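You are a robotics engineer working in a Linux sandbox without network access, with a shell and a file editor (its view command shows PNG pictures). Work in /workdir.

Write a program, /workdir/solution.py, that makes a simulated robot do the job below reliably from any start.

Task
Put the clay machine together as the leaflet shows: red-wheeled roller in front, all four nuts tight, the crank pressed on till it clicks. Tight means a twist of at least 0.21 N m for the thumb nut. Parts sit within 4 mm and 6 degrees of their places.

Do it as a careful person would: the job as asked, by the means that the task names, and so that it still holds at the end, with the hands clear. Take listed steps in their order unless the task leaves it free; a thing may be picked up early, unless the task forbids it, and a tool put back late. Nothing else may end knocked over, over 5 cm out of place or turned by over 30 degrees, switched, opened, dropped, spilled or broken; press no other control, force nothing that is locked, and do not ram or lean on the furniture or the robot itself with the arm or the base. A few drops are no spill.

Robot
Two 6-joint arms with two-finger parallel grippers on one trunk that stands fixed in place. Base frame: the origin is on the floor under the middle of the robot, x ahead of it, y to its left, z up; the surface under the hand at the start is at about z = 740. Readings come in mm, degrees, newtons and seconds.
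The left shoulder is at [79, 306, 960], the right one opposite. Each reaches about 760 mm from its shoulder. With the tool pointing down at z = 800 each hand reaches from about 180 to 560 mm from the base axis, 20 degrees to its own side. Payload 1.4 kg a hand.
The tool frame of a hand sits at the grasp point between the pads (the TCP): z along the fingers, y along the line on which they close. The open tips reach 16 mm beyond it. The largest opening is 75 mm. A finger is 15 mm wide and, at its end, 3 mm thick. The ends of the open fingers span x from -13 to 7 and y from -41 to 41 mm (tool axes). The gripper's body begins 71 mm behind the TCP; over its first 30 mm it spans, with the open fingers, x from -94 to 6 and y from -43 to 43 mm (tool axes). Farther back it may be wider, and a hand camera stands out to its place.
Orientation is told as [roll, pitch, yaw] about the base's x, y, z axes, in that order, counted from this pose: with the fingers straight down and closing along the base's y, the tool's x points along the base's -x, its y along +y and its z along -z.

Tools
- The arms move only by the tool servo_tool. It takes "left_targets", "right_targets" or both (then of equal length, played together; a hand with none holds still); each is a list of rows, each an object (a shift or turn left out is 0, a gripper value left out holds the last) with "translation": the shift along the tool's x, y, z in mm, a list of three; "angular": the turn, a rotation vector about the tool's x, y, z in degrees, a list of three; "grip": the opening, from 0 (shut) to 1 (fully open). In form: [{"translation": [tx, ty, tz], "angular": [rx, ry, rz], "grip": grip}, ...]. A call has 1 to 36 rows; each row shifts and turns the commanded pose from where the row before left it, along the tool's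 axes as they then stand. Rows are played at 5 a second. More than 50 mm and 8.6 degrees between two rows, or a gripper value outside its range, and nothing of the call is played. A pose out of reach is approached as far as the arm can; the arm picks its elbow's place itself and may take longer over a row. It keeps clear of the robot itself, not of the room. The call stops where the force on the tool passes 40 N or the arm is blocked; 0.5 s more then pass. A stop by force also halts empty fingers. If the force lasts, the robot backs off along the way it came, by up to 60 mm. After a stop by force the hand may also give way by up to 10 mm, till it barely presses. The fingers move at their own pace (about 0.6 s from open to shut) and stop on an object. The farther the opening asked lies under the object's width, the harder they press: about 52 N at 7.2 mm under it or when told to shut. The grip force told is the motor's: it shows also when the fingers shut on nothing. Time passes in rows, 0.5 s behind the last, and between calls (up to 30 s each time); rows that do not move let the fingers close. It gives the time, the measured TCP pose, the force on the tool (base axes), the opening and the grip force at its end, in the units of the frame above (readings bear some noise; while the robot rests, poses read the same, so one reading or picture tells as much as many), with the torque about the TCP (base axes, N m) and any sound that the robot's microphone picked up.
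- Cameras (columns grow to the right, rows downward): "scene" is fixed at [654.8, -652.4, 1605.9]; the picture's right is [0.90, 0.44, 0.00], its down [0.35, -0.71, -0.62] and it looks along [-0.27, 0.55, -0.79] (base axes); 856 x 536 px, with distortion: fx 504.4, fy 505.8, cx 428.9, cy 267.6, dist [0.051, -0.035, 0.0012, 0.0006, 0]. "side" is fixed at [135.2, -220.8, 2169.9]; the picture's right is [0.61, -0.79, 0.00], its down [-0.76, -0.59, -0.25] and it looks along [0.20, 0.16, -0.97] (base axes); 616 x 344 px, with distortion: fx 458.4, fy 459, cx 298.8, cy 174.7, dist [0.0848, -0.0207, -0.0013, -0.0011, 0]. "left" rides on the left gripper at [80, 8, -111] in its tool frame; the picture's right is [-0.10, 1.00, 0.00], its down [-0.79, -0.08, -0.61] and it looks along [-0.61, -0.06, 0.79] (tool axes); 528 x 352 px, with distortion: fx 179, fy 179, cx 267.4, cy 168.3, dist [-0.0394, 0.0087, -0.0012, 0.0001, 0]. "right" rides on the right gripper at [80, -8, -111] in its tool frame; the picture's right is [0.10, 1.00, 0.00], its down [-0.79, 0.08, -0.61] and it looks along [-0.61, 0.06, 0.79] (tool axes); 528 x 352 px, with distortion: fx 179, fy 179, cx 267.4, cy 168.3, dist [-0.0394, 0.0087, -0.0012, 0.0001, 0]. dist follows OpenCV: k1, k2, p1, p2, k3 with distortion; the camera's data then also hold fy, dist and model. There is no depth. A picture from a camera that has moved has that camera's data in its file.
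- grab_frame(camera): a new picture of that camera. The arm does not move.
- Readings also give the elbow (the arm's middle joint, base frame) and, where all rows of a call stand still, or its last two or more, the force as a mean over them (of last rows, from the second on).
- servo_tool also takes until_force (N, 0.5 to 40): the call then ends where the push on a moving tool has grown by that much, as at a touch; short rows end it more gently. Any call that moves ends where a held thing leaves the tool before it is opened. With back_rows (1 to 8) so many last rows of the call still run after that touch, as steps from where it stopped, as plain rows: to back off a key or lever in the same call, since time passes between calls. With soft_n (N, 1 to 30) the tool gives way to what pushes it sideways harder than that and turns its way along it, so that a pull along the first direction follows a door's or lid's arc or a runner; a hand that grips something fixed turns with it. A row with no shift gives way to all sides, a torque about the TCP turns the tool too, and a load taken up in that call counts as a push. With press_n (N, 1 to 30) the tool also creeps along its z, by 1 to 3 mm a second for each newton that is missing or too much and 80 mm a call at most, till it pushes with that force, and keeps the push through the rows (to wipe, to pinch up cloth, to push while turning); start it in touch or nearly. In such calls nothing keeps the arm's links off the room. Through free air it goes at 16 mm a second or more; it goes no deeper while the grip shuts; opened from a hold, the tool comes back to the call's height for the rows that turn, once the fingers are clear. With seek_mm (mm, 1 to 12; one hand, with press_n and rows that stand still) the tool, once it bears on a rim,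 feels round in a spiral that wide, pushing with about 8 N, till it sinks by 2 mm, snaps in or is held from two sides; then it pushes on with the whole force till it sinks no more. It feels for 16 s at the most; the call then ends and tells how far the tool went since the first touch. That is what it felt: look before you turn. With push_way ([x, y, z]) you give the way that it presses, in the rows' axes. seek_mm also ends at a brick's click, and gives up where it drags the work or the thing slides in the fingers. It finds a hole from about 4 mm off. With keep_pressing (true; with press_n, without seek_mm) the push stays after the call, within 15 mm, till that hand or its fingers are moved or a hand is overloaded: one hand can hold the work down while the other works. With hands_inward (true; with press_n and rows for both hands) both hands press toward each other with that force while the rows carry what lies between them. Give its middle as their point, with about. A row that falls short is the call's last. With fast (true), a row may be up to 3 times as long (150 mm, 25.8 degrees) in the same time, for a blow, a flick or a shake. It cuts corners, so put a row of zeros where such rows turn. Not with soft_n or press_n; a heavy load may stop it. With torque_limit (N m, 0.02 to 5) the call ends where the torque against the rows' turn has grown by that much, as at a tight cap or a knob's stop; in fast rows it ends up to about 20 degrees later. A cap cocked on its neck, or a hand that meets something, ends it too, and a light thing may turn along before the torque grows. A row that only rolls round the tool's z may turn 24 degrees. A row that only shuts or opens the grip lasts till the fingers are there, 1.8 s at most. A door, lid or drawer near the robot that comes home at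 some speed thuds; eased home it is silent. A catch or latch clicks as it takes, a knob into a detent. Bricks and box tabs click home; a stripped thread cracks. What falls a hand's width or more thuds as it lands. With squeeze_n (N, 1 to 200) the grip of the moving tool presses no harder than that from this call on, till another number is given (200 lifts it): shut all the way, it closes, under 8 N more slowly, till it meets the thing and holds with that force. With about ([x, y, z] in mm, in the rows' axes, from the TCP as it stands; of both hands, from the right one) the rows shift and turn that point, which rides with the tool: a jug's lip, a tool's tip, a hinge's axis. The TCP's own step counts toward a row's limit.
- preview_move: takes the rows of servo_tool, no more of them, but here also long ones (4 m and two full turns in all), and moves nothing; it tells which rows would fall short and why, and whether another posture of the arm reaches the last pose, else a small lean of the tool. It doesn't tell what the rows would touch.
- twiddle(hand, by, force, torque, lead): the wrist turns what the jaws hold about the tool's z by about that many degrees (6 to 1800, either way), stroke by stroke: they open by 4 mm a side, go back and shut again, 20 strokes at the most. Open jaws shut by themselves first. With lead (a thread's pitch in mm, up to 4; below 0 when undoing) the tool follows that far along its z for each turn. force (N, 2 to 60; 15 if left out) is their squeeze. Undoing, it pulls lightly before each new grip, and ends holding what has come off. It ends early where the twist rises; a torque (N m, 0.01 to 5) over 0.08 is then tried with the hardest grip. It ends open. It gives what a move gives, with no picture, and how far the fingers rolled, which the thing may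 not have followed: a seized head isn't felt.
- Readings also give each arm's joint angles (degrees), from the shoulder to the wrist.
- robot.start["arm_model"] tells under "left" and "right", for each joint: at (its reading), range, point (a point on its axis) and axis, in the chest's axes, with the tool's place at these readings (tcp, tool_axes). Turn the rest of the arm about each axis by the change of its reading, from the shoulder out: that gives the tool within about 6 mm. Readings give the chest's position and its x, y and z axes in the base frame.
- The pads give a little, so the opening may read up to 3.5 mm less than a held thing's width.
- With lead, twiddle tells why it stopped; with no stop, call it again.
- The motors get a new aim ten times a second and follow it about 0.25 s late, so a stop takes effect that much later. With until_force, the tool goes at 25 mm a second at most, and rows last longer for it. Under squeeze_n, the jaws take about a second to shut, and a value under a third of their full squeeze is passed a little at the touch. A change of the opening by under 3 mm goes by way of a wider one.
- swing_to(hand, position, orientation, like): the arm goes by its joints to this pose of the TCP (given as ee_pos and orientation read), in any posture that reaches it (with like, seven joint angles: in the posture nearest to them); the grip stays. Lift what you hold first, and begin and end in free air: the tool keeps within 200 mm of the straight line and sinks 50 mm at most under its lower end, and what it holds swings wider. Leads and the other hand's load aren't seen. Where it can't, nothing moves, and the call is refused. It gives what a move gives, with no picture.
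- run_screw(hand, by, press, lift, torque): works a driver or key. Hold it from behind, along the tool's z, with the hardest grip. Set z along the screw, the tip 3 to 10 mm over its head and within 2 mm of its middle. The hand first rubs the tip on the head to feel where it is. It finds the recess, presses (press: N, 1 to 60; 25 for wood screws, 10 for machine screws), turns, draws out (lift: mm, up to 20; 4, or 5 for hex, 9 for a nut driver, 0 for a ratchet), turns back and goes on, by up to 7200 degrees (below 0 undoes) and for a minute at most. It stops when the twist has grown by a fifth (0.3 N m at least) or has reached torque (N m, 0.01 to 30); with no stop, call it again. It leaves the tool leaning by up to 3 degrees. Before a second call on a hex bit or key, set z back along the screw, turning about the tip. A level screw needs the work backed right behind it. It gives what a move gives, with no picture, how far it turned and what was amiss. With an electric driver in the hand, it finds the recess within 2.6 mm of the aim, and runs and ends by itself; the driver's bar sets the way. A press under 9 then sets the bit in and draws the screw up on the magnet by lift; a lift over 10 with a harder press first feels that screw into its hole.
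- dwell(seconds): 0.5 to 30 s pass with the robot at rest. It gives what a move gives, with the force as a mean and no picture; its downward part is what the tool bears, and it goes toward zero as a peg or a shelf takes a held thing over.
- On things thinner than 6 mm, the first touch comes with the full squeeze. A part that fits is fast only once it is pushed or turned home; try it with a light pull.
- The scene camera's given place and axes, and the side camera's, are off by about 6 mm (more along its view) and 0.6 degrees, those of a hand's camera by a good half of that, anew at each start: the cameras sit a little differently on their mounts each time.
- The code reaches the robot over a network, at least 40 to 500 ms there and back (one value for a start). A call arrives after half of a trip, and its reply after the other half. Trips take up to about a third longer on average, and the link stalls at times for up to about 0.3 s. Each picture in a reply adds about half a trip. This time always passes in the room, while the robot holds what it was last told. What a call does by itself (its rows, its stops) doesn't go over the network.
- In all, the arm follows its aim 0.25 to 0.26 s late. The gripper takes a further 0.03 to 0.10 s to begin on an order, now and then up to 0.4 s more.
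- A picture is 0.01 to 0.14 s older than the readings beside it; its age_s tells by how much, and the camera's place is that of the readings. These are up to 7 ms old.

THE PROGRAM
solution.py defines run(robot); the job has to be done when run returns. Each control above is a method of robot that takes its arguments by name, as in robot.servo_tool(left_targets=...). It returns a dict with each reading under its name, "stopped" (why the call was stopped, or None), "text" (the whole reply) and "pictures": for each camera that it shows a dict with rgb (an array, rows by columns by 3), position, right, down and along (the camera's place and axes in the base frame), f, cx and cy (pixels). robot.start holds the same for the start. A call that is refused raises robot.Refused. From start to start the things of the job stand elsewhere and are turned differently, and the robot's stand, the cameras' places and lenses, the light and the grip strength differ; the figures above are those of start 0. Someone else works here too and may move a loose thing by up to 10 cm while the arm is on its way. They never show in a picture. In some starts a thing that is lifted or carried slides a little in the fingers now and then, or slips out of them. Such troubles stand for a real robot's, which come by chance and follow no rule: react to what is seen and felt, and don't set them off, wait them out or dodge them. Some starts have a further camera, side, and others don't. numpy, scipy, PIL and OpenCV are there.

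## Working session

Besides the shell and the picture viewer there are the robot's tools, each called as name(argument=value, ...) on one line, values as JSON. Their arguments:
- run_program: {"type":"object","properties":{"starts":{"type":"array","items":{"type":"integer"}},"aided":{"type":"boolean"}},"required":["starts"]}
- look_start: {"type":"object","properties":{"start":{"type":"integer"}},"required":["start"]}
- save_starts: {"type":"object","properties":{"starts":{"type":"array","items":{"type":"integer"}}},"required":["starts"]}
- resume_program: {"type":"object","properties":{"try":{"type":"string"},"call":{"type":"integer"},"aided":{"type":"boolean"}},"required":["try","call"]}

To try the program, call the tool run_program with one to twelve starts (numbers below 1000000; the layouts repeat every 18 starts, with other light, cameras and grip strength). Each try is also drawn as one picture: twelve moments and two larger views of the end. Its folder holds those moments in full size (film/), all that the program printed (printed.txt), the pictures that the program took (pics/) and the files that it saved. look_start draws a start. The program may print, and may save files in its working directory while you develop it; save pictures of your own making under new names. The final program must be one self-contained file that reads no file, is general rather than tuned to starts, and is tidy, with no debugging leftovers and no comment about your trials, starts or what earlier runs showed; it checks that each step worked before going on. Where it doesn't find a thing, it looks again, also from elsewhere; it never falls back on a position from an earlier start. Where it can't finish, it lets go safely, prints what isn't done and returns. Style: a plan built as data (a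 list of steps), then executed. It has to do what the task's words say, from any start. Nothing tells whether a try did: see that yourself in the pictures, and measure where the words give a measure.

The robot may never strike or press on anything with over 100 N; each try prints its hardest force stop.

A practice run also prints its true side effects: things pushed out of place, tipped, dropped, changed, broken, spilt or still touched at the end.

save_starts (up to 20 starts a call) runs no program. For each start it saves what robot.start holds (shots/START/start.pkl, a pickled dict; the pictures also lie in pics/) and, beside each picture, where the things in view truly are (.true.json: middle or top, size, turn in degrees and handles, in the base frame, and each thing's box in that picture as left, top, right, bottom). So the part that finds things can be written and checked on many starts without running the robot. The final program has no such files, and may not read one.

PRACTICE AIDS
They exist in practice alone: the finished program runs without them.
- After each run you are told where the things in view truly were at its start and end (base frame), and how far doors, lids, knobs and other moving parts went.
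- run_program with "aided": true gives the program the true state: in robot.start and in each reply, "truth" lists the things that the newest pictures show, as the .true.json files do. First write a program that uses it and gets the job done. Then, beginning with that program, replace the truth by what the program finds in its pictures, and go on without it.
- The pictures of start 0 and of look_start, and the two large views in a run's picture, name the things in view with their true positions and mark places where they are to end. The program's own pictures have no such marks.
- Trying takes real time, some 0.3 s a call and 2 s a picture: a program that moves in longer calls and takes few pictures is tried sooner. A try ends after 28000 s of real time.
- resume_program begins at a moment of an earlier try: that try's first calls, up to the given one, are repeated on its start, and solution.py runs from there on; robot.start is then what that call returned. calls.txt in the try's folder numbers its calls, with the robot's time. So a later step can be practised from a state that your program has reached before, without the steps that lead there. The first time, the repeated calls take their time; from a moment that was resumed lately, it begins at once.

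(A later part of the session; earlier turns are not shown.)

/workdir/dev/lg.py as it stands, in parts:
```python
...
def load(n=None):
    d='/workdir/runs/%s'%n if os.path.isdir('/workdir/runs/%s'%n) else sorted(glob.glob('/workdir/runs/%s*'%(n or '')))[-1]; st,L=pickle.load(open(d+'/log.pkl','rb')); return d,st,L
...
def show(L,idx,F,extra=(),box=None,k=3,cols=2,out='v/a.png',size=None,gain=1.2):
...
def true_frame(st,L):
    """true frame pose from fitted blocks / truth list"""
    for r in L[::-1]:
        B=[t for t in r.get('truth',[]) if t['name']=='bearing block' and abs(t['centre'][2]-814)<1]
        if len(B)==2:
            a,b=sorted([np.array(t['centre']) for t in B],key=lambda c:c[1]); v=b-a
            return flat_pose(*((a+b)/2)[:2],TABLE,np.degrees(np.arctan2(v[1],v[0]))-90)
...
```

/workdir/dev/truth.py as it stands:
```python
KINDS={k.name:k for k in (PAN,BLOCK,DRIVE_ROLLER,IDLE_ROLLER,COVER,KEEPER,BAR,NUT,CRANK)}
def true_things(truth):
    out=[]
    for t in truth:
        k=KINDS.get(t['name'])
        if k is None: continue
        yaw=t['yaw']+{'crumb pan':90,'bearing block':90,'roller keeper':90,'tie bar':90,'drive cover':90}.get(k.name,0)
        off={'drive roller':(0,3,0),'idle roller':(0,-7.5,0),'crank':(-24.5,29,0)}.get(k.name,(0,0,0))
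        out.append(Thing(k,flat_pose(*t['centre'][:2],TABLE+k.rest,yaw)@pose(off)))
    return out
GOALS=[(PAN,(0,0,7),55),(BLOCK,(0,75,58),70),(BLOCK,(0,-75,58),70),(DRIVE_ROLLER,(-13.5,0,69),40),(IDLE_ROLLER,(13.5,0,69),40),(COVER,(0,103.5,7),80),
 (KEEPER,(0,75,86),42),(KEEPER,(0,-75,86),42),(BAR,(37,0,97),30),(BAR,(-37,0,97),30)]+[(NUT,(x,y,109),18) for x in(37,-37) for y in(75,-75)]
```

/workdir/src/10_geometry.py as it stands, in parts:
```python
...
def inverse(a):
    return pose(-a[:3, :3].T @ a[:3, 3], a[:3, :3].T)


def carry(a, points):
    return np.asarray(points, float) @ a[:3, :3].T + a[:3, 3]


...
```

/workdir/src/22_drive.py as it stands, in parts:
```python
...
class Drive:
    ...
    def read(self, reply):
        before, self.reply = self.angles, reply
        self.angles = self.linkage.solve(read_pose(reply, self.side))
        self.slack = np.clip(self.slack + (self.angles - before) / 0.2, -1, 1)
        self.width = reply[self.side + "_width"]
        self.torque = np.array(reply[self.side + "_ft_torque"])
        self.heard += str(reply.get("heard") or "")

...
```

```bash
cd /workdir; cat > dev/pan.py <<'E'
# python dev/pan.py GLOB : pan setting summary
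exec(open('/workdir/dev/lg.py').read())
for d in sorted(glob.glob('runs/'+sys.argv[1])):
    if not os.path.exists(d+'/log.pkl'): continue
    st,L=pickle.load(open(d+'/log.pkl','rb')); print(d); last=None
    F=true_frame(st,L)
    for r in L[:130]:
        if not r['tag'].startswith('set crumb'): continue
        t=[t for t in r.get('truth',[]) if t['name']=='crumb pan']
        t=t and (np.round(t[0]['centre'] if F is None else carry(inverse(F),t[0]['centre']),1).tolist(),round(t[0]['yaw'],1),t[0]['tilt'])
        h='left' if 'left_targets' in r['args'] else 'right'
        if 'touch' in r: print('  ',r['n'],h[0],'low',r['touch'][0].round(1),r['touch'][1].round(1),'tilt %.0f'%r['touch'][2],'F',r[h+'_contact_force'],t)
        if 'seen' in r: print('  ',r['n'],'seen',(r['seen']*[1,1,1,57,57,57]).round(1),'%.2f'%r['part'][1],t)
E
python dev/pan.py '02[89]*'
```

```text
runs/028_start10
   40 l low [-1.  0.] [ 5.  -1.5  0. ] tilt 6 F [3.0, -0.9, 0.3] ([3.5, 1.0, 22.0], 90.0, 7)
   41 l low [-1.  0.] [ 4.  -1.8 -0.1] tilt 7 F [2.8, -0.8, -0.1] ([3.5, 1.0, 22.0], 91.0, 8)
   45 seen [ 0.1  0.4  3.3  1.1 -0.5 -0.3] 0.78 ([5.5, 1.0, 21.0], 90.0, 5)
   54 l low [-1.  0.] [ 4.9 -1.4  3.9] tilt 6 F [4.8, -3.1, 3.1] ([3.5, -2.0, 23.0], 91.0, 9)
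   55 l low [-1.  0.] [ 3.7 -2.   3.4] tilt 7 F [3.5, -2.7, 1.0] ([3.5, -1.0, 24.0], 91.0, 10)
   59 seen [ 0.3  1.   2.4  0.6 -0.1  0. ] 0.86 ([1.5, -0.0, 18.0], 90.0, 0)
runs/028_start3
   29 l low [0.7 0.7] [-2.9 -2.5  0.2] tilt 6 F [-0.2, -0.7, 0.8] ([-2.1, -0.0, 21.0], 135.0, 7)
   30 l low [0.7 0.7] [-1.1 -0.2 -0.2] tilt 7 F [-1.7, -1.2, 0.3] ([0.7, -0.0, 21.0], 135.0, 7)
   34 seen [0.2 1.1 1.5 0.3 0.6 0.1] 0.83 ([1.4, -0.7, 18.0], 135.0, 0)
runs/029_start108
   37 r low [-1.  0.] [ 5.5  0.5 -1.1] tilt 6 F [4.7, 1.0, -0.2] ([3.5, 0.5, 21.0], 90.0, 6)
   38 r low [-1.  0.] [ 1.3  0.9 -1.2] tilt 7 F [2.0, 0.3, -1.2] ([0.5, -0.5, 21.0], 90.0, 7)
   42 seen [-0.4  0.6  1.7 -0.3 -0.6 -0.1] 0.81 ([1.5, -0.5, 18.0], 90.0, 0)
runs/029_start109
   37 r low [-1. -0.] [5.  0.  0.5] tilt 6 F [-5.5, -1.6, 0.4] ([4.0, -0.5, 22.0], -91.0, 6)
   38 r low [-1. -0.] [2.  1.  1.3] tilt 7 F [7.4, 1.5, -0.1] ([2.0, -0.5, 22.0], -91.0, 7)
   42 seen [ 0.6  0.3  1.4 -0.1  0.   0.4] 0.83 ([1.0, 0.5, 18.0], -90.0, 0)
runs/029_start112
   37 r low [-1. -0.] [ 2.7  2.5 -2.9] tilt 6 F [3.6, 2.5, -0.3] ([2.0, 1.0, 21.0], 91.0, 6)
   38 r low [-1. -0.] [-0.3  2.3 -2.3] tilt 7 F [10.5, 6.5, 0.3] ([1.0, -1.0, 21.0], 91.0, 7)
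   42 seen [ 0.   0.5  2.5  0.4 -0.2  0.2] 0.75 ([2.0, -1.0, 18.0], 90.0, 0)
runs/029_start113
   36 r low [-1. -0.] [ 5.1  0.3 -0.7] tilt 12 F [-0.9, -0.1, -0.5] ([564.0, -11.0, 764.0], -90.0, 12)
   37 r low [-1. -0.] [ 4.2  1.  -0.6] tilt 13 F [7.3, 3.6, 0.1] ([563.0, -11.0, 764.0], -90.0, 13)
   41 seen [-4.2  0.6  4.2  0.3  5.6 -0.2] 0.86 ([564.0, -11.0, 761.0], -90.0, 5)
   52 r low [-1. -0.] [5.8 1.2 1. ] tilt 12 F [10.4, 4.0, 2.8] ([564.0, -9.0, 764.0], -89.0, 12)
   53 r low [-1. -0.] [5.4 2.1 2.3] tilt 14 F [2.3, 1.2, -0.1] ([564.0, -9.0, 765.0], -89.0, 14)
   57 seen [-4.7  1.7  4.   0.6  5.   0.8] 0.74 ([565.0, -9.0, 761.0], -89.0, 5)
   68 r low [-1. -0.] [17.5  9.4 30.4] tilt 16 F [-5.3, -3.3, 5.8] ([576.0, -1.0, 796.0], -85.0, 26)
   69 r low [-1. -0.] [19.7 10.3 25.7] tilt 17 F [7.6, -0.4, 5.5] ([578.0, 0.0, 791.0], -82.0, 31)
   73 seen [ 1.  -0.3 -6.2 -1.2  0.5 -0.2] 0.47 ([581.0, -5.0, 786.0], -84.0, 22)
runs/029_start114
   37 r low [-1.  0.] [ 4.7 -0.6 -0.6] tilt 6 F [3.3, 1.1, -0.1] ([3.5, -2.0, 23.0], 90.0, 6)
   38 r low [-1.  0.] [ 1.1 -0.1 -1. ] tilt 7 F [1.6, -0.4, -1.4] ([0.5, -2.0, 22.0], 90.0, 7)
   42 seen [-0.5  1.3  3.   1.1 -0.3  0.3] 0.76 ([1.5, -2.0, 18.0], 90.0, 0)
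runs/029_start116
   38 r low [-1.  0.] [2.6 1.6 4. ] tilt 6 F [-1.7, -0.2, 0.4] ([562.0, -108.0, 763.0], 90.0, 6)
   39 r low [-1.  0.] [1.9 2.3 4.8] tilt 8 F [6.5, 1.8, 0.7] ([561.0, -108.0, 764.0], 91.0, 8)
   43 seen [-0.9 -0.9  3.9  0.2 -0.5  0.6] 0.82 ([562.0, -107.0, 760.0], 91.0, 5)
   52 r low [-1.  0.] [1.2 0.4 0.9] tilt 5 F [-6.5, -1.7, 0.2] ([560.0, -110.0, 762.0], 90.0, 10)
   53 r low [-1.  0.] [2.8 1.8 2.7] tilt 7 F [4.5, 1.1, 0.6] ([562.0, -110.0, 764.0], 90.0, 11)
   57 seen [-0.2  1.6  9.6  1.1 -0.5  0. ] 0.72 ([563.0, -110.0, 761.0], 90.0, 5)
   66 r low [-1.  0.] [8.7 1.1 2.2] tilt 7 F [-1.2, 0.8, 0.1] ([567.0, -109.0, 763.0], 90.0, 11)
   67 r low [-1.  0.] [7.9 2.9 3. ] tilt 8 F [3.7, 1.3, 0.5] ([567.0, -109.0, 764.0], 90.0, 13)
   71 seen [ 0.1  0.1  3.8  0.3 -0.1 -0. ] 0.63 ([568.0, -109.0, 761.0], 90.0, 6)
runs/029_start117
   37 r low [-1. -0.] [6.4 2.7 1.9] tilt 7 F [-8.1, -1.4, 0.3] ([4.0, 2.5, 24.0], -91.0, 7)
   38 r low [-1. -0.] [5.2 2.8 2.1] tilt 8 F [-3.6, -0.8, -0.7] ([3.0, 2.5, 24.0], -92.0, 8)
   42 seen [ 0.2 -0.5  0.7 -1.3  1.4 -0.1] 0.61 ([3.0, 1.5, 21.0], -92.0, 5)
runs/029_start119
   38 l low [ 1. -0.] [-2.5 -0.2 -1.3] tilt 6 F [-0.1, 0.0, -0.4] ([-0.5, 1.5, 21.0], -90.0, 5)
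   39 l low [ 1. -0.] [-0.8  0.  -0.8] tilt 7 F [-5.6, 0.8, 1.0] ([0.5, 1.5, 21.0], -90.0, 6)
   43 seen [-0.1 -1.2 -1.2 -1.4 -0.2  0.1] 0.76 ([-0.5, 1.5, 18.0], -90.0, 0)
runs/029_start120
   37 r low [-1. -0.] [ 3.7 -0.7 -1.2] tilt 6 F [-4.6, -2.2, -0.2] ([3.5, -1.5, 21.0], 90.0, 6)
   38 r low [-1. -0.] [ 1.   2.2 -0. ] tilt 7 F [6.8, 3.9, -0.6] ([0.5, 0.5, 22.0], 90.0, 7)
   42 seen [-0.4  1.3  0.7  0.8  0.  -0.1] 0.82 ([0.5, 0.5, 18.0], 90.0, 0)
runs/029_start121
   37 r low [-1. -0.] [ 3.7  1.  -0. ] tilt 6 F [-1.2, -0.5, -0.4] ([1.0, -1.0, 23.0], 90.0, 7)
   38 r low [-1. -0.] [ 0.6  1.  -1.1] tilt 7 F [1.9, 1.0, -1.5] ([-1.0, -2.0, 22.0], 90.0, 7)
   42 seen [-0.5  1.   1.6  0.6  0.2 -0. ] 0.79 ([0.0, -2.0, 18.0], 90.0, 0)
runs/029_start122
   37 r low [-1. -0.] [ 3.7  0.6 -1. ] tilt 6 F [-1.5, -1.6, -1.1] ([3.5, -1.5, 21.0], -90.0, 6)
   38 r low [-1. -0.] [ 2.2  1.4 -0.9] tilt 7 F [8.0, 4.7, 0.6] ([1.5, -1.5, 21.0], -90.0, 7)
   42 seen [-4.6  0.   4.2  0.8  5.3  0.3] 0.85 ([4.5, -1.5, 21.0], -90.0, 5)
   51 r low [-1. -0.] [ 4.8 -0.7  1.5] tilt 6 F [-4.9, -2.5, 0.5] ([4.5, -1.5, 22.0], -90.0, 7)
   52 r low [-1. -0.] [ 4.2 -0.1  2.3] tilt 7 F [0.0, -1.2, 0.5] ([4.5, -1.5, 22.0], -90.0, 8)
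   56 seen [-4.7  1.1  5.6  0.6  5.4 -0.8] 0.83 ([4.5, -0.5, 21.0], -91.0, 5)
   64 r low [-1. -0.] [ 3.2 -0.6  2.8] tilt 6 F [-7.5, -3.9, 1.0] ([2.5, 0.5, 22.0], -89.0, 7)
   65 r low [-1. -0.] [2.9 0.  3.1] tilt 7 F [2.5, 1.1, 2.2] ([2.5, 0.5, 22.0], -88.0, 8)
   69 seen [-3.7  0.8  1.9 -1.4  5.   2.1] 0.68 ([2.5, 1.5, 21.0], -88.0, 5)
runs/029_start125
   37 r low [-1.  0.] [ 2.8  0.2 -0.6] tilt 6 F [-5.4, -1.7, 1.0] ([2.0, 0.5, 21.0], 90.0, 6)
   38 r low [-1.  0.] [ 0.7  0.8 -0.1] tilt 7 F [-1.0, 0.3, -0.5] ([0.0, 0.5, 22.0], 90.0, 7)
   42 seen [ 0.9 -0.3  1.3  0.2 -0.1  0.1] 0.83 ([0.0, 0.5, 18.0], 90.0, 0)
```

```bash
cd /workdir; sed -n '60,121p' src/25_shapes.py; tail -22 runs/029_start114/said.txt | head -5| cut -c1-200; N=$(grep 'checkpoint 6' runs/029_start114/said.txt | awk '{print $NF}'); python dev/tr.py 029_start114 $N $((N+24)) cover | cut -c1-260
```

```text
        outline = [(7, 18.2), (21.8, 18.2), (28, 20.9), (28, 47), (7, 47)]
        shape.prism(1, -9, 9, [(z, side * x) for z, x in outline[::side]]).ring(2, 28, (side * STUD_X, 0), 4.55)
    return shape.finish()


def keeper_shape():
    shape = Shape().box((-46.9, 46.9), (-8.85, 8.85), (0, 11))
    for side in (-1, 1):
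        shape.box((side * 10.5, side * 16.5), (-7.5, 7.5), (-12, 0)).ring(2, 11, (side * STUD_X, 0), 4.55)
    return shape.finish()


def bar_shape():
    shape = Shape().box((-8.9, 8.9), (-86, 86), (0, 12))
    return shape.ring(2, 12, (0, -STUD_Y), 4.7).ring(2, 12, (0, STUD_Y), 4.7).finish()


def nut_shape():
    return Shape().rod(2, 6, 16, (0, 0), 13.65).rod(2, 0, 6, (0, 0), 9).ring(2, 16, (0, 0), 3.9).finish()


def roller_shape(driven):
    shape = Shape().rod(1, -64.5, 64.5, (0, 0), 12.55).rod(1, 64.5, 90, (0, 0), 3.8).rod(1, 90, 103, (0, 0), 12.7)
    if driven:
        shape.rod(1, -94, -89.5, (0, 0), 6.3)
    return shape.rod(1, -109.5 if driven else -88, -64.5, (0, 0), 3.8).finish()


def pan_shape():
    shape = Shape().box((-26.3, 26.3), (-61.3, 61.3), (0, 1.2))
    for side in (-1, 1):
        shape.box((side * 26.3, side * 27.5), (-58, 58), (0, 20)).box((-23, 23), (side * 61.3, side * 62.5), (0, 20))
    shape.finish()
    level = abs(shape.tangents[:, 2]) < 0.5
    shape.points, shape.tangents = shape.points[level], shape.tangents[level]
    return shape


def pan_rim():
    """The pan shines like a mirror; only the outline of its rim is sharp enough to measure by."""
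    rim = [(22.5 * x + 5 * np.cos(angle), 57.5 * y + 5 * np.sin(angle), 20)
           for corner, (x, y) in enumerate(((1, 1), (-1, 1), (-1, -1), (1, -1)))
           for angle in np.radians(90 * corner + np.array([0, 45, 90]))]
    return Shape().line(np.array(rim + rim[:1])).finish()


def cover_shape():
    shape = Shape().box((-33, 33), (-16.5, 16.5), (82, 85)).box((-33, 33), (13.5, 16.5), (0, 82))
    for side in (-1, 1):
        shape.box((side * 30, side * 33), (-16.5, 13.5), (0, 82))
    return shape.box((-5.4, 5.4), (-8.7, 12.7), (85, 103)).finish()


def crank_shape():
    shape = Shape().rod(1, -25.8, 0, (0, 0), 10).rod(1, -57.6, -25.8, (0, 50), 9.5).rod(1, -25.8, -20.1, (0, 50), 7.8)
    return shape.box((0, 50), (-25.8, -20.1), (-7.8, 7.8)).ring(1, 0, (0, 0), 4.3).finish()


def leaflet_shape():
    """The standing leaflet: the room that it takes up, and the outline of its face."""
    corners = np.array([(-96, -210, 0), (-96, 210, 0), (38, 210, 265), (38, -210, 265), (96, -210, 0), (96, 210, 0)])
    return Shape().hull(corners + (0.6, 0, 0)).line(corners[[0, 1, 2, 3, 0]]).finish()
[42] checkpoint 2 call 42
[42] set the left bearing block on left cost 0.7 az 0 pitch 37.5 [0. 0. 4.] None
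[65] checkpoint 3 call 65
[65] set the right bearing block on left cost 5.3 az 0 pitch 30.0 [0. 0. 4.] [401.33  27.99 740.    -0.    -0.   -90.01]
[79] set the right bearing block on right cost 0.0 az 0 pitch 22.5 [0. 0. 4.] None
137 set idle pic right frame 0.48 510 mv [ 0.1 -0.3 -0.   0.   0.   0. ] part 0.42 155 [ 520. -117.  811.] y0 t0 paint -1.00 {'seen': [-0.9, -0.2, -1.1, 0.0, -0.0, 0.0]} [('drive cov', [499, 89, 791], -114, 0)]
138 take dri r 33 [ 230 -468 1009] w31.5   
139 take dri r 1 [ 230 -467 1009] w31.5   
140 take dri l 26 [496  95 919] w44.9   
141 take dri pic left frame 0.60 996 mv [-0.3 -0.1  0.   0.   0.1  0. ] part 0.66 180 [498.  81. 738.] y-24 t0 paint 0.65  
142 take dri l 9 [498  92 874] w44.9   
143 take dri pic left frame 0.57 1023 mv [-0.2  0.1  0.1  0.   0.  -0. ] part 0.62 212 [498.  81. 739.] y-24 t0 paint 0.51  
144 take dri l 9 [498  91 846] w44.9  {'miss': [0.8, 0.7, 0.8]} 
145 take dri l 2 [498  91 846] w21.1   [('drive cov', [499, 89, 792], -114, 0)]
146 take dri l 13 [500  92 891] w21.1   [('drive cov', [499, 89, 836], -114, 0)]
147 set driv l 23 [ 506   92 1017] w0.2 stopped in row 9 (left hand): the held thing left   [('drive cov', [480, 41, 766], -82, 80)]
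148 set driv l 2 [ 508   91 1018] w0.2   
149 set driv l 2 [ 508   91 1018] w0.2   
150 set driv l 0 [ 508   91 1018] w0.2   
151 set driv l 2 [ 508   91 1018] w40.1   
152 set driv l 16 [ 510   91 1090] w40.1   
153 set driv pic left frame 0.67 343 mv [ 0.1 -0.1 -0.1  0.   0.   0. ] stock []  
154 set driv l 24 [ 230  470 1014] w40.1   
155 set driv pic scene  
156 set driv pic side stock []  
157 set driv l 22 [528 146 959] w40.1   
158 set driv pic left frame 0.52 919 mv [-0.1  0.  -0.  -0.   0.   0. ]  
159 set driv l 11 [380  71 955] w40.1   
160 set driv pic left frame 0.50 379 mv [-0.1 -0.   0.  -0.  -0.   0. ]  
161 set driv l 22 [ 230  470 1012] w40.1   
```

```bash
cd /workdir; tail -19 runs/029_start125/said.txt | head -10| cut -c1-200; N=$(grep 'checkpoint 9' runs/029_start125/said.txt | awk '{print $NF}'); python dev/tr.py 029_start125 $N 257 bar | cut -c1-260
```

```text
[176] set the right roller keeper on right cost 0.0 az 0 pitch 22.5 [0. 0. 0.] None
[198] checkpoint 9 call 198
[198] set the rear tie bar on right cost 6.6 az -90 pitch 45.0 [0.  0.  1.5] None
[201] SETBACK set the rear tie bar on the tie bar is not where it was
[201] set the rear tie bar on right cost 4.3 az 90 pitch 45.0 [0.  0.  1.5] None
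[225] SETBACK set the rear tie bar on the tie bar is not in the machine
[237] set the rear tie bar on right cost 4.8 az -90 pitch 45.0 [0.  0.  1.5] None
[254] checkpoint 10 call 254
[254] SETBACK set the front tie bar on no hand can bring the tie bar to its place
[254] SETBACK set the front tie bar on no hand can bring the tie bar to its place
198 set roll pic right frame 0.63 825 mv [ 0.  -0.   0.1 -0.   0.   0. ] part 0.80 128 [ 569. -147.  830.] y-0 t0 paint -1.00 {'seen': [-0.1, 0.0, 1.2, -0.0, 0.0, -0.0]} [('tie bar', [490, -276, 746], -89, 0), ('tie bar', [547, -298, 746], -94, 0)]
199 take tie r 33 [ 525 -266  830] w42.0   
200 take tie r 1 [ 526 -267  832] w42.0   
201 take tie pic right frame 0.65 362 mv [-0.1 -0.5  0.1  0.1 -0.  -0.1] part 0.30 133 [ 538. -260.  741.] y176 t0 paint 1.00 stock [('tie bar', [498.0, -288.0], -179, np.float64(0.96)), ('tie bar', [557.0, -258.0], -5, np.float64(0.16))]  
202 take tie r 20 [ 547 -254  833] w42.0   
203 take tie pic right frame 0.66 392 mv [-0.4 -0.2  0.1  0.  -0.  -0. ] part 0.52 123 [ 558. -258.  740.] y-4 t0 paint 1.00  
204 take tie r 9 [ 549 -256  786] w42.0   
205 take tie pic right frame 0.63 268 mv [-0.   0.   0.2 -0.  -0.  -0. ] part 0.45 153 [ 559. -259.  740.] y-5 t0 paint 0.79  
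206 take tie r 9 [ 550 -258  760] w42.0  {'miss': [0.7, 0.4, 0.0]} 
207 take tie r 2 [ 549 -258  759] w16.9   
208 take tie r 13 [ 546 -257  797] w16.9   [('tie bar', [544, -297, 783], -94, 1)]
209 set tie  r 25 [592 -70 906] w16.9   [('tie bar', [595, -113, 888], -90, 11)]
210 set tie  pic right frame 0.41 420 mv [0. 0. 0. 0. 0. 0.] load 0.38 90 [-0.2 -1.7 -2.1 -1.9  0.   0. ] slid True  
211 set tie  r 13 [594 -67 888] w16.9  {'touch': ([0.0, 0.0], [1.3, 0.3, -4.1], -0.0)} [('tie bar', [597, -110, 874], -91, 10)]
212 set tie  r 8 [595 -66 882] w16.9  {'touch': ([0.0, 0.0], [2.5, 1.2, -10.0], -0.0)} [('tie bar', [598, -109, 872], -92, 13)]
213 set tie  r 8 [596 -65 881] w16.9  {'seat': (100.7, [3.6, 0.4, 15.6, 0.0, -0.0, -0.0])} [('tie bar', [598, -109, 871], -92, 13)]
214 set tie  r 13 [598 -64 873] w16.9  {'seat': (100.7, [4.3, 1.1, 7.4, 0.0, -0.0, -0.0])} [('tie bar', [599, -108, 868], -93, 18)]
215 set tie  r 7 [599 -64 871] w16.9  {'seat': (100.7, [4.7, 1.0, 5.8, 0.0, -0.0, -0.0])} [('tie bar', [600, -107, 867], -94, 20)]
216 set tie  r 12 [597 -65 868] w16.9  {'seat': (100.7, [2.5, 0.8, 2.9, 0.0, -0.0, -0.0])} [('tie bar', [598, -107, 866], -94, 21)]
217 set tie  r 11 [597 -64 866] w16.9  {'seat': (100.7, [1.9, 1.0, 0.7, 0.0, -0.0, -0.0])} [('tie bar', [598, -106, 865], -94, 23)]
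218 set tie  r 2 [597 -64 866] w16.9   [('tie bar', [597, -106, 865], -94, 23)]
219 set tie  r 2 [596 -64 866] w23.8   [('tie bar', [633, -90, 795], -154, 78)]
220 set tie  r 16 [598 -66 930] w23.8   [('tie bar', [637, -89, 794], -154, 78)]
221 set tie  pic right frame 0.62 336 mv [-0.2 -0.1  0.2  0.   0.   0. ] part 0.40 117 [607. -72. 836.] y1 t2 paint -1.00 {'seen': [0.6, 0.4, -3.7, 0.0, 0.0, 0.0]} 
222 set tie  r 13 [589 -76 970] w23.8   
223 set tie  pic right frame 0.61 392 mv [ 0.1  0.   0.  -0.   0.   0. ] part 0.19 192 [605. -73. 846.] y0 t1 paint -1.00 {'seen': [-1.3, 0.1, 6.3, 0.0, 0.0, 0.0]} 
224 set tie  r 18 [580 -53 973] w23.8   
225 set tie  pic right frame 0.53 300 mv [ 0.1  0.   0.1 -0.  -0.   0. ] part 0.17 244 [606. -73. 847.] y-1 t1 paint -1.00 stock [('tie bar', [498.0, -288.0], -179, np.float64(0.96))] {'seen': [0.0, 0.1, 7.5, 0.0, 0.0, -0.0]} 
226 set tie  r 26 [ 229 -468 1009] w23.8   
227 set tie  pic scene  
228 set tie  pic side stock [('tie bar', [498.0, -288.0], -179, np.float64(0.96))]  
229 set tie  l 23 [579 198 951] w33.2   
230 set tie  pic left frame 0.54 889 mv [-0.1  0.1  0.1  0.   0.   0. ]  
231 set tie  l 11 [433 129 953] w33.2   
232 set tie  pic left frame 0.55 492 mv [-0.1  0.   0.2 -0.   0.   0. ]  
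233 set tie  l 21 [ 228  468 1010] w33.2   
234 set tie  r 20 [ 577 -323  960] w23.8   
235 set tie  pic right frame 0.65 463 mv [-0.1  0.2  0.1 -0.   0.   0. ]  
236 set tie  r 11 [ 435 -257  956] w23.8   
237 set tie  pic right frame 0.62 720 mv [-0.2  0.1  0.   0.  -0.   0. ] stock [('tie bar', [498.0, -288.0], -179, np.float64(0.96)), ('tie bar', [803.0, -235.0], 12, np.float64(0.27))]  
238 take tie r 30 [ 489 -286  834] w42.3   
239 take tie pic right frame 0.67 424 mv [ 0.1 -0.3  0.   0.  -0.  -0. ] part 0.64 125 [ 497. -286.  740.] y-179 t0 paint 1.00  
240 take tie r 9 [ 487 -283  787] w42.3   
241 take tie pic right frame 0.64 282 mv [ 0.1 -0.1  0.  -0.   0.   0. ] part 0.61 153 [ 498. -286.  740.] y-179 t0 paint 1.00  
242 take tie r 9 [ 489 -285  759] w42.3  {'miss': [0.7, 0.9, 0.8]} 
243 take tie r 2 [ 489 -285  759] w16.9   [('tie bar', [491, -276, 746], -89, 0)]
244 take tie r 13 [ 488 -284  802] w16.9   [('tie bar', [490, -276, 788], -89, 0)]
245 set tie  r 26 [593 -70 908] w16.9   [('tie bar', [597, -64, 891], -90, 11)]
246 set tie  pic right frame 0.58 417 mv [ 0.1 -0.   0.1  0.   0.   0. ] load 0.60 89 [ 0.1  0.3  0.3 -0.1 -0.1 -0.1] slid False  
247 set tie  r 14 [593 -66 879] w16.9  {'touch': ([0.0, 0.0], [0.2, 0.8, -12.3], -0.0)} [('tie bar', [597, -61, 862], -90, 10)]
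248 set tie  r 8 [593 -64 874] w16.9  {'seat': (100.7, [-2.0, -2.0, 10.5, -0.0, -0.0, -0.0])} [('tie bar', [597, -60, 858], -90, 10)]
249 set tie  r 12 [594 -64 874] w16.9  {'seat': (100.7, [-2.0, -1.7, 10.4, -0.0, 0.0, -0.0])} 
250 set tie  r 12 [593 -65 874] w16.9  {'seat': (100.7, [-2.0, -1.6, 9.8, -0.0, 0.0, -0.0])} 
251 set tie  r 2 [593 -65 874] w16.9   
252 set tie  r 2 [594 -65 875] w23.9   [('tie bar', [597, -60, 846], -90, 0)]
253 set tie  r 16 [595 -67 943] w23.9   
254 set tie  pic right frame 0.65 264 mv [-0.1 -0.   0.1  0.   0.   0. ] part 0.66 116 [606. -73. 840.] y179 t0 paint -1.00 {'seen': [0.6, 0.2, 0.5, 0.0, 0.0, -0.0]} 
255 set tie  r 31 [ 230 -469 1010] w23.9   
256 set tie  pic scene  
257 set tie  pic side  
```

```bash
cd /workdir; cat > dev/slips.py <<'E'
exec(open('/workdir/dev/lg.py').read())
for d in sorted(glob.glob('runs/'+sys.argv[1])):
    if not os.path.exists(d+'/log.pkl'): continue
    st,L=pickle.load(open(d+'/log.pkl','rb')); ev=[]
    for i,r in enumerate(L):
        if r.get('stopped') and 'left the tool' in r['stopped']:
            h='left' if 'left_targets' in r['args'] else 'right'
            T0={(t['name'],tuple(t['centre'])) for t in L[i-1].get('truth',[])}
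            ch=[(t['name'],t['centre'],t['tilt']) for t in r.get('truth',[]) if (t['name'],tuple(t['centre'])) not in T0]
            lifts=sum(1 for q in L[:i+1] if 'miss' in q and q['tag'].startswith('take'))
            ev.append((r['n'],r['tag'],r['stopped'][:18],'z',L[i-1][h+'_ee_pos'][2],r[h+'_ee_pos'][2],'t',r['time_s'],r.get('heard'),ch))
    print(d,len(L),'slid',[(r['n'],r['load'][0][-5:],np.round(r['load'][4][:3]).tolist()) for r in L if 'load' in r and len(r['load'])>5 and r['load'][5] is True and np.linalg.norm(r['load'][4][:3])>3.5])
    for e in ev: print('    ',*e)
E
python dev/slips.py '0[12]*' 2>&1 | cut -c1-250 | tail -75
```

```text
runs/010_start16 58 slid []
runs/011_start16 78 slid []
runs/012_start16 16 slid []
runs/013_start16 10 slid []
runs/014_start16 58 slid []
runs/015_start16 58 slid []
runs/016_start16 24 slid []
runs/017_start16 119 slid []
runs/018_start16 30 slid []
runs/019_start16 27 slid []
runs/020_start16 158 slid []
runs/021_start16 79 slid [(170, 'eeper', [-6.0, -0.0, 1.0])]
runs/022_start16 56 slid []
runs/023_start16 245 slid []
     347 take thumb nut stopped in row 17  z 871.1 867.0 t 973.5 None []
     352 take thumb nut stopped in row 11  z 872.9 867.7 t 987.0 None []
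     362 take thumb nut stopped in row 18  z 872.4 875.6 t 1016.7 None []
     367 take thumb nut stopped in row 18  z 869.1 872.8 t 1030.7 None [('tie bar', [473.0, -11.0, 846.0], 0)]
     377 take thumb nut stopped in row 15  z 871.6 874.0 t 1057.7 None []
runs/024_start0 25 slid []
runs/024_start13 25 slid []
runs/024_start15 25 slid []
runs/024_start3 18 slid []
runs/024_start5 25 slid []
runs/024_start9 25 slid []
runs/025_start0 174 slid []
runs/025_start13 187 slid []
runs/025_start16 206 slid []
runs/025_start5 124 slid []
Traceback (most recent call last):
  File "/workdir/dev/slips.py", line 11, in <module>
    ev.append((r['n'],r['tag'],r['stopped'][:18],'z',L[i-1][h+'_ee_pos'][2],r[h+'_ee_pos'][2],'t',r['time_s'],r.get('heard'),ch))
                                                     ~~~~~~^^^^^^^^^^^^^
KeyError: 'right_ee_pos'
```

View /workdir/runs/029_start114/film.png

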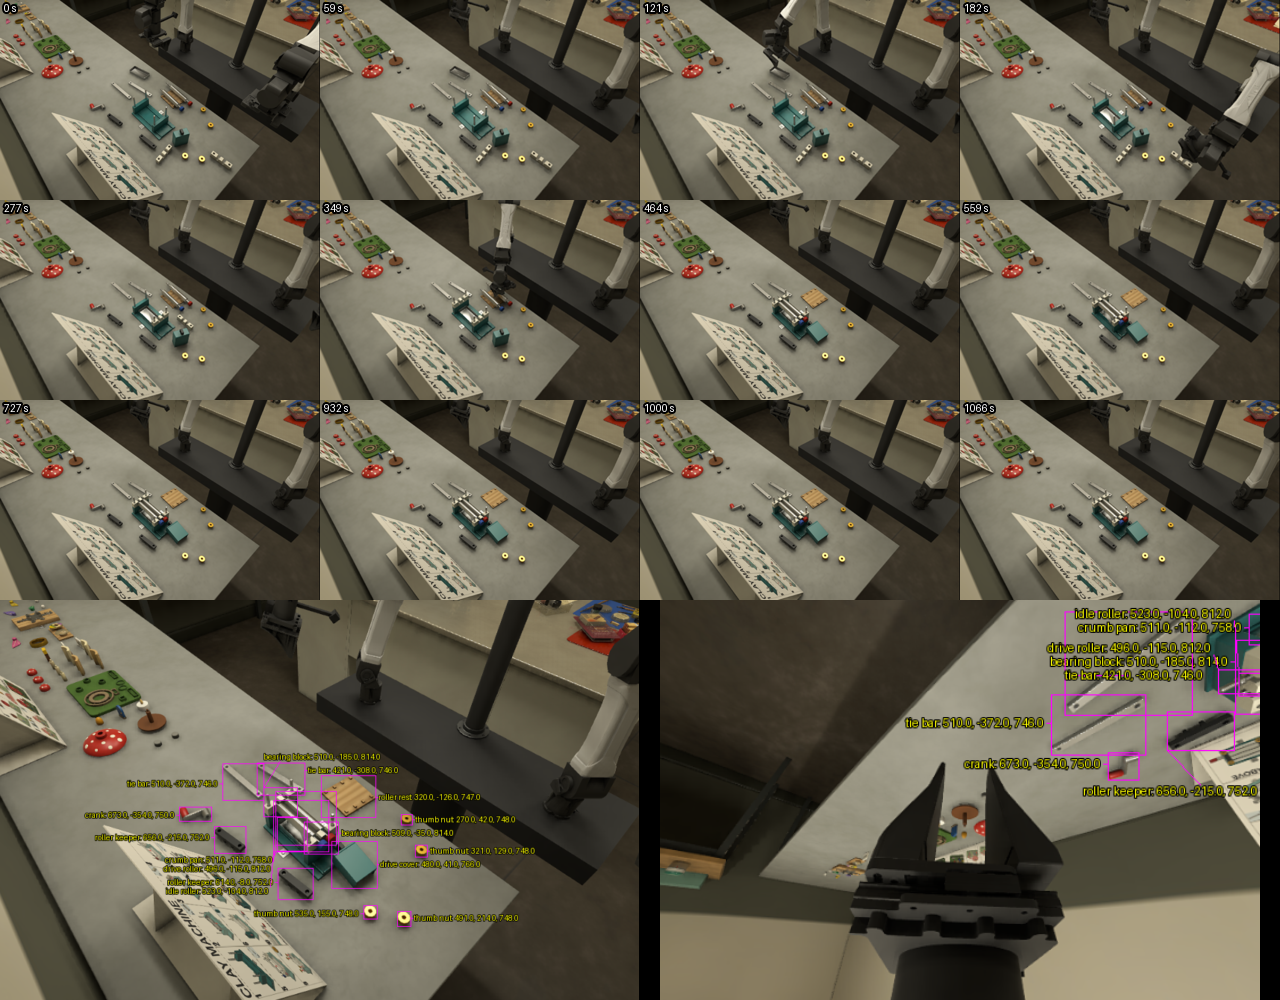

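```bash
cd /workdir; sed -i "s/L\[i-1\]\[h+'_ee_pos'\]\[2\]/L[i-1].get(h+'_ee_pos',[0,0,0])[2]/" dev/slips.py; python dev/slips.py '02[5-9]*' 2>&1 | cut -c1-250 | tail -75; python - <<'E'
exec(open('/workdir/dev/lg.py').read())
d,st,L=load('029_start114'); print(L[146]['text'][:900]); 
for a in L[146]['args']['left_targets'][:11]: print(np.round(a['translation']),np.round(a['angular']))
E
```

```text
runs/025_start0 174 slid []
runs/025_start13 187 slid []
runs/025_start16 206 slid []
runs/025_start5 124 slid []
runs/026_start0 355 slid [(119, 'eeper', [6.0, -0.0, 2.0]), (171, 'crank', [-6.0, 0.0, 19.0]), (212, 'e bar', [-0.0, -1.0, 6.0]), (230, 'b nut', [-0.0, 0.0, 4.0]), (245, 'b nut', [2.0, 0.0, -12.0])]
     158 take crank stopped in row 9 ( z 758.8 805.8 t 508.0 None [('crank', [592.0, -338.0, 750.0], 90)]
     267 lay stopped in row 15  z 0 777.7 t 808.7 None [('thumb nut', [459.0, 90.0, 748.0], 0)]
runs/026_start13 319 slid [(148, 'crank', [-6.0, 0.0, 19.0])]
runs/026_start16 283 slid [(120, 'eeper', [-5.0, -0.0, -1.0]), (166, 'crank', [-2.0, 0.0, 14.0])]
runs/026_start3 239 slid [(65, 'oller', [-0.0, -1.0, -4.0]), (122, 'crank', [-3.0, -0.0, 12.0])]
runs/026_start5 330 slid [(114, 'eeper', [1.0, 0.0, -4.0]), (132, 'eeper', [-1.0, -0.0, -4.0]), (202, 'crank', [-9.0, 0.0, 13.0])]
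runs/026_start9 171 slid [(124, 'oller', [-0.0, -1.0, -6.0])]
runs/027_start1 664 slid []
runs/027_start10 272 slid [(38, 'b pan', [-0.0, 8.0, -4.0])]
runs/027_start12 657 slid []
runs/027_start14 182 slid [(62, 'b pan', [1.0, 3.0, 4.0])]
runs/027_start16 616 slid []
runs/027_start17 795 slid [(212, 'eeper', [1.0, 0.0, 4.0])]
runs/027_start2 676 slid []
     514 take thumb nut stopped in row 8 ( z 764.9 815.1 t 1458.7 None [('thumb nut', [505.0, 281.0, 748.0], 0)]
runs/027_start3 264 slid [(28, 'b pan', [0.0, -5.0, -4.0])]
runs/027_start5 199 slid [(61, 'b pan', [-0.0, -5.0, 0.0])]
runs/027_start6 215 slid []
runs/027_start9 281 slid [(35, 'b pan', [1.0, 3.0, 2.0])]
runs/028_start10 656 slid [(230, 'e bar', [-0.0, 7.0, -2.0])]
runs/028_start3 736 slid [(122, 'oller', [-0.0, -2.0, -4.0])]
runs/029_start108 743 slid []
runs/029_start109 760 slid [(35, 'b pan', [-0.0, -0.0, -4.0])]
runs/029_start112 742 slid []
runs/029_start113 88 slid [(66, 'b pan', [-0.0, -4.0, -2.0])]
runs/029_start114 354 slid []
     147 set drive cover stopped in row 9 ( z 891.3 1017.0 t 450.3 None [('drive roller', [496.0, -115.0, 812.0], 90), ('drive cover', [480.0, 41.0, 766.0], 80), ('leaflet', [812.0, -6.0, 873.0], 0)]
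runs/029_start116 75 slid [(36, 'b pan', [0.0, 1.0, -3.0]), (50, 'b pan', [-1.0, -3.0, -2.0]), (64, 'b pan', [-1.0, -3.0, -8.0])]
runs/029_start117 278 slid [(72, 'block', [0.0, -0.0, -4.0])]
runs/029_start119 637 slid [(53, 'block', [-0.0, 0.0, -4.0]), (187, 'eeper', [-5.0, -0.0, 2.0]), (209, 'e bar', [0.0, -6.0, -2.0]), (619, 'crank', [1.0, 0.0, -7.0])]
runs/029_start120 737 slid []
runs/029_start121 688 slid []
runs/029_start122 733 slid [(35, 'b pan', [-0.0, 1.0, 4.0])]
runs/029_start125 257 slid []
time_s: 450.3
left_ee_pos: [506.2, 91.6, 1017.0]
left_orientation: [3.3, -39.4, -27.3]
left_contact_force: [4.4, -1.9, 3.1]
left_ft_torque: [0.06, 0.09, 0.04]
left_width: 0.2
left_grip_force: 39.4
left_joint angles: [25.9, 23.0, 0.0, 74.6, 42.9, 92.4, -1.1]
left_elbow: [169.5, 245.8, 1202.9]
right_ee_pos: [230.5, -467.9, 1009.8]
right_orientation: [0.2, -15.6, -45.0]
right_contact_force: [-0.2, 0.2, -0.4]
right_ft_torque: [0.0, -0.05, 0.03]
right_width: 31.5
right_grip_force: 0.0
right_joint angles: [-44.7, -11.5, 0.0, 107.4, 68.5, 89.9, 0.3]
right_elbow: [37.3, -277.4, 1222.7]
left joints allow a turn about the tool's z of: [120.0, -120.0]
chest position: [0.1, 0.2, 960.0]
chest axes: [[1.0, 0.0, 0.0], [0.0, 1.0, 0.0], [0.0, 0.0, 1.0]]
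stopped in row 9 (left hand): the held thing left the tool; the commanded pose is now the measured one
[-18.   2. -16.] [-0. -2. -0.]
[ -8.   5. -11.] [-0.  0. -0.]
[-12.   1. -16.] [-0.  0.  0.]
[-14.   1. -18.] [-0.  0.  0.]
[-14.   1. -18.] [-0.  0.  0.]
[-12.  -0. -16.] [1. 0. 1.]
[ 6. -0. 11.] [0. 3. 0.]
[-3.  0. -4.] [0. 0. 0.]
[ -2. -11.   1.] [-2.  0. -2.]
[ -4. -10.   2.] [-2.  0. -2.]
[ -6. -14.   3.] [-2. -0. -3.]
```

```bash
cd /workdir; N=$(grep 'checkpoint 8' runs/029_start117/said.txt | awk '{print $NF}'); python dev/tr.py 029_start117 25 25 | cut -c1-1500 | sed 's/np.float64//g'; grep -A22 'checkpoint 8' runs/029_start117/said.txt | grep -v SETB| cut -c1-130;  python dev/tr.py 029_start117 $N 278 keeper | grep -E 'paint|stock' | cut -c1-250| sed 's/np.float64//g'
```

```text
25  pic right frame 0.55 762 mv [-0.4  1.6 -0.8 -0.1 -0.3 -0.1] stock [('roller k', [667.0, -92.0], 50, (1.13)), ('tie bar', [490.0, -451.0], 8, (1.11)), ('tie bar', [554.0, -277.0], 86, (1.07)), ('thumb nu', [581.0, 90.0], 0, (0.96)), ('roller k', [602.0, 20.0], 173, (0.95)), ('thumb nu', [468.0, -42.0], 0, (0.91)), ('thumb nu', [394.0, 191.0], 0, (0.86)), ('drive co', [647.0, 160.0], 103, (0.85)), ('thumb nu', [465.0, 225.0], 0, (0.82)), ('bearing ', [437.0, 63.0], 174, (0.71)), ('crumb pa', [356.0, -373.0], 5, (0.62)), ('crank', [594.0, -432.0], 27, (0.5)), ('drive ro', [342.0, -150.0], -10, (0.41)), ('bearing ', [532.0, 293.0], 9, (0.33)), ('idle rol', [407.0, -163.0], -7, (0.3))]  
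[213] checkpoint 8 call 213
[213] set the right roller keeper on right cost 8.7 az 180 pitch 37.5 [35.  0. -1.] [ 469.1    32.49  752.     -0.     -0.   -150.
[223] set the right roller keeper on right cost 8.7 az 0 pitch 37.5 [-35.   0.  -1.] [469.1   32.49 752.     0.     0.    30.  ]
[240] set the right roller keeper on right cost 0.0 az 0 pitch 22.5 [0. 0. 0.] None
[244] set the right roller keeper on right cost 0.0 az 180 pitch 22.5 [0. 0. 0.] None
[249] set the right roller keeper on right cost 0.7 az 0 pitch 22.5 [0. 0. 0.] None
[254] set the right roller keeper on right cost 0.6 az 180 pitch 22.5 [0. 0. 0.] None
[259] set the right roller keeper on right cost 1.6 az 0 pitch 37.5 [0. 0. 0.] None
[263] set the right roller keeper on right cost 1.3 az 180 pitch 37.5 [0. 0. 0.] None
[268] set the right roller keeper on right cost 2.4 az 0 pitch 22.5 [0. 0. 0.] None
[273] set the right roller keeper on right cost 2.5 az 180 pitch 22.5 [0. 0. 0.] None
[275] checkpoint end call 275
213 set roll pic left frame 0.62 285 mv [ 0.   0.3 -0.  -0.  -0.   0. ] part 0.71 99 [552. -63. 829.] y180 t0 paint -1.00 {'seen': [0.1, 0.6, 0.1, -0.0, 0.0, -0.0]} [('roller ke', [675, -115, 752], 140, 0), ('roller ke', [560, -85, 828], -90, 0)]
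217 take rol pic right frame 0.51 289 mv [ 0.2 -0.2  0.2  0.  -0.   0. ] part 0.61 165 [668. -91. 752.] y51 t0 paint 0.96  
219 take rol pic right frame 0.49 172 mv [ 0.4 -0.1  0.2  0.   0.   0. ] part 0.00 0 [667. -91. 752.] y51 t0 paint 0.00 stock []  
223 take rol pic side stock [('roller k', [666.0, -92.0], 50, (0.85))]  
225 take rol pic right frame 0.54 291 mv [ 0.1 -0.   0.1  0.  -0.   0. ] part 0.59 170 [667. -91. 752.] y50 t0 paint 0.99  
227 take rol pic right frame 0.49 173 mv [ 0.1 -0.1  0.   0.   0.   0. ] part 0.00 0 [667. -91. 752.] y50 t0 paint 0.00 stock []  
231 take rol pic side stock []  
240 take rol pic right frame 0.54 799 mv [-0.1  0.   0.1  0.  -0.1  0. ] stock [('roller k', [318.0, -556.0], 138, (0.21))]  
242 take rol pic right frame 0.00 0 mv [0. 0. 0. 0. 0. 0.] part 0.01 132 [ 312. -556.  752.] y139 t0 paint 0.00 stock []  
244 take rol pic side stock [('roller k', [371.0, -559.0], 137, (0.29))]  
246 take rol pic right frame 0.00 0 mv [0. 0. 0. 0. 0. 0.] part 0.00 145 [ 371. -559.  752.] y137 t0 paint 0.00 stock []  
249 take rol pic side stock [('roller k', [304.0, -489.0], 135, (0.19))]  
251 take rol pic right frame 0.00 0 mv [0. 0. 0. 0. 0. 0.] part 0.07 132 [ 294. -489.  752.] y136 t0 paint 0.00 stock []  
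254 take rol pic side stock [('roller k', [314.0, -602.0], -137, (0.17))]  
256 take rol pic right frame 0.71 23 mv [0. 0. 0. 0. 0. 0.] part 0.04 151 [ 300. -604.  752.] y-139 t0 paint 0.00 stock []  
259 take rol pic side stock [('roller k', [311.0, -551.0], -41, (0.21))]  
261 take rol pic right frame 0.00 0 mv [0. 0. 0. 0. 0. 0.] part 0.04 121 [ 299. -540.  752.] y-42 t0 paint 0.00 stock []  
263 take rol pic side stock [('roller k', [358.0, -548.0], -43, (0.24))]  
265 take rol pic right frame 0.00 0 mv [0. 0. 0. 0. 0. 0.] part 0.00 131 [ 358. -548.  752.] y-43 t0 paint 0.00 stock []  
268 take rol pic side stock [('roller k', [311.0, -608.0], 42, (0.27))]  
270 take rol pic right frame 0.75 20 mv [0. 0. 0. 0. 0. 0.] part 0.02 140 [ 309. -609.  752.] y42 t0 paint 0.00 stock []  
273 take rol pic side stock [('roller k', [302.0, -486.0], 135, (0.17))]  
275 take rol pic right frame 0.00 0 mv [0. 0. 0. 0. 0. 0.] part 0.05 132 [ 301. -486.  752.] y136 t0 paint 0.00 stock []  
```

```bash
cd /workdir; cat > /tmp/a.py <<'E'
exec(open('/workdir/dev/lg.py').read())
d,st,L=load('029_start117')
show(L,[217,219,242,251],None,k=1,box=(0,0,528,352))
for r in L[213:220]: print(r['n'],r.get('right_ee_pos'),r.get('right_orientation'),r.get('hidden'))
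E
python /tmp/a.py
```

```text
214 [228.0, -470.4, 1014.1] [-0.2, -15.7, -45.2] None
215 [228.0, -470.4, 1014.1] [-0.2, -15.7, -45.2] None
216 [648.8, -144.2, 843.6] [7.1, -36.8, 9.3] None
217 None None 0.0
218 [648.4, -143.6, 795.7] [7.4, -36.1, 9.5] None
219 None None 0.0
220 [228.1, -470.9, 1011.9] [-0.1, -14.9, -44.8] None
```

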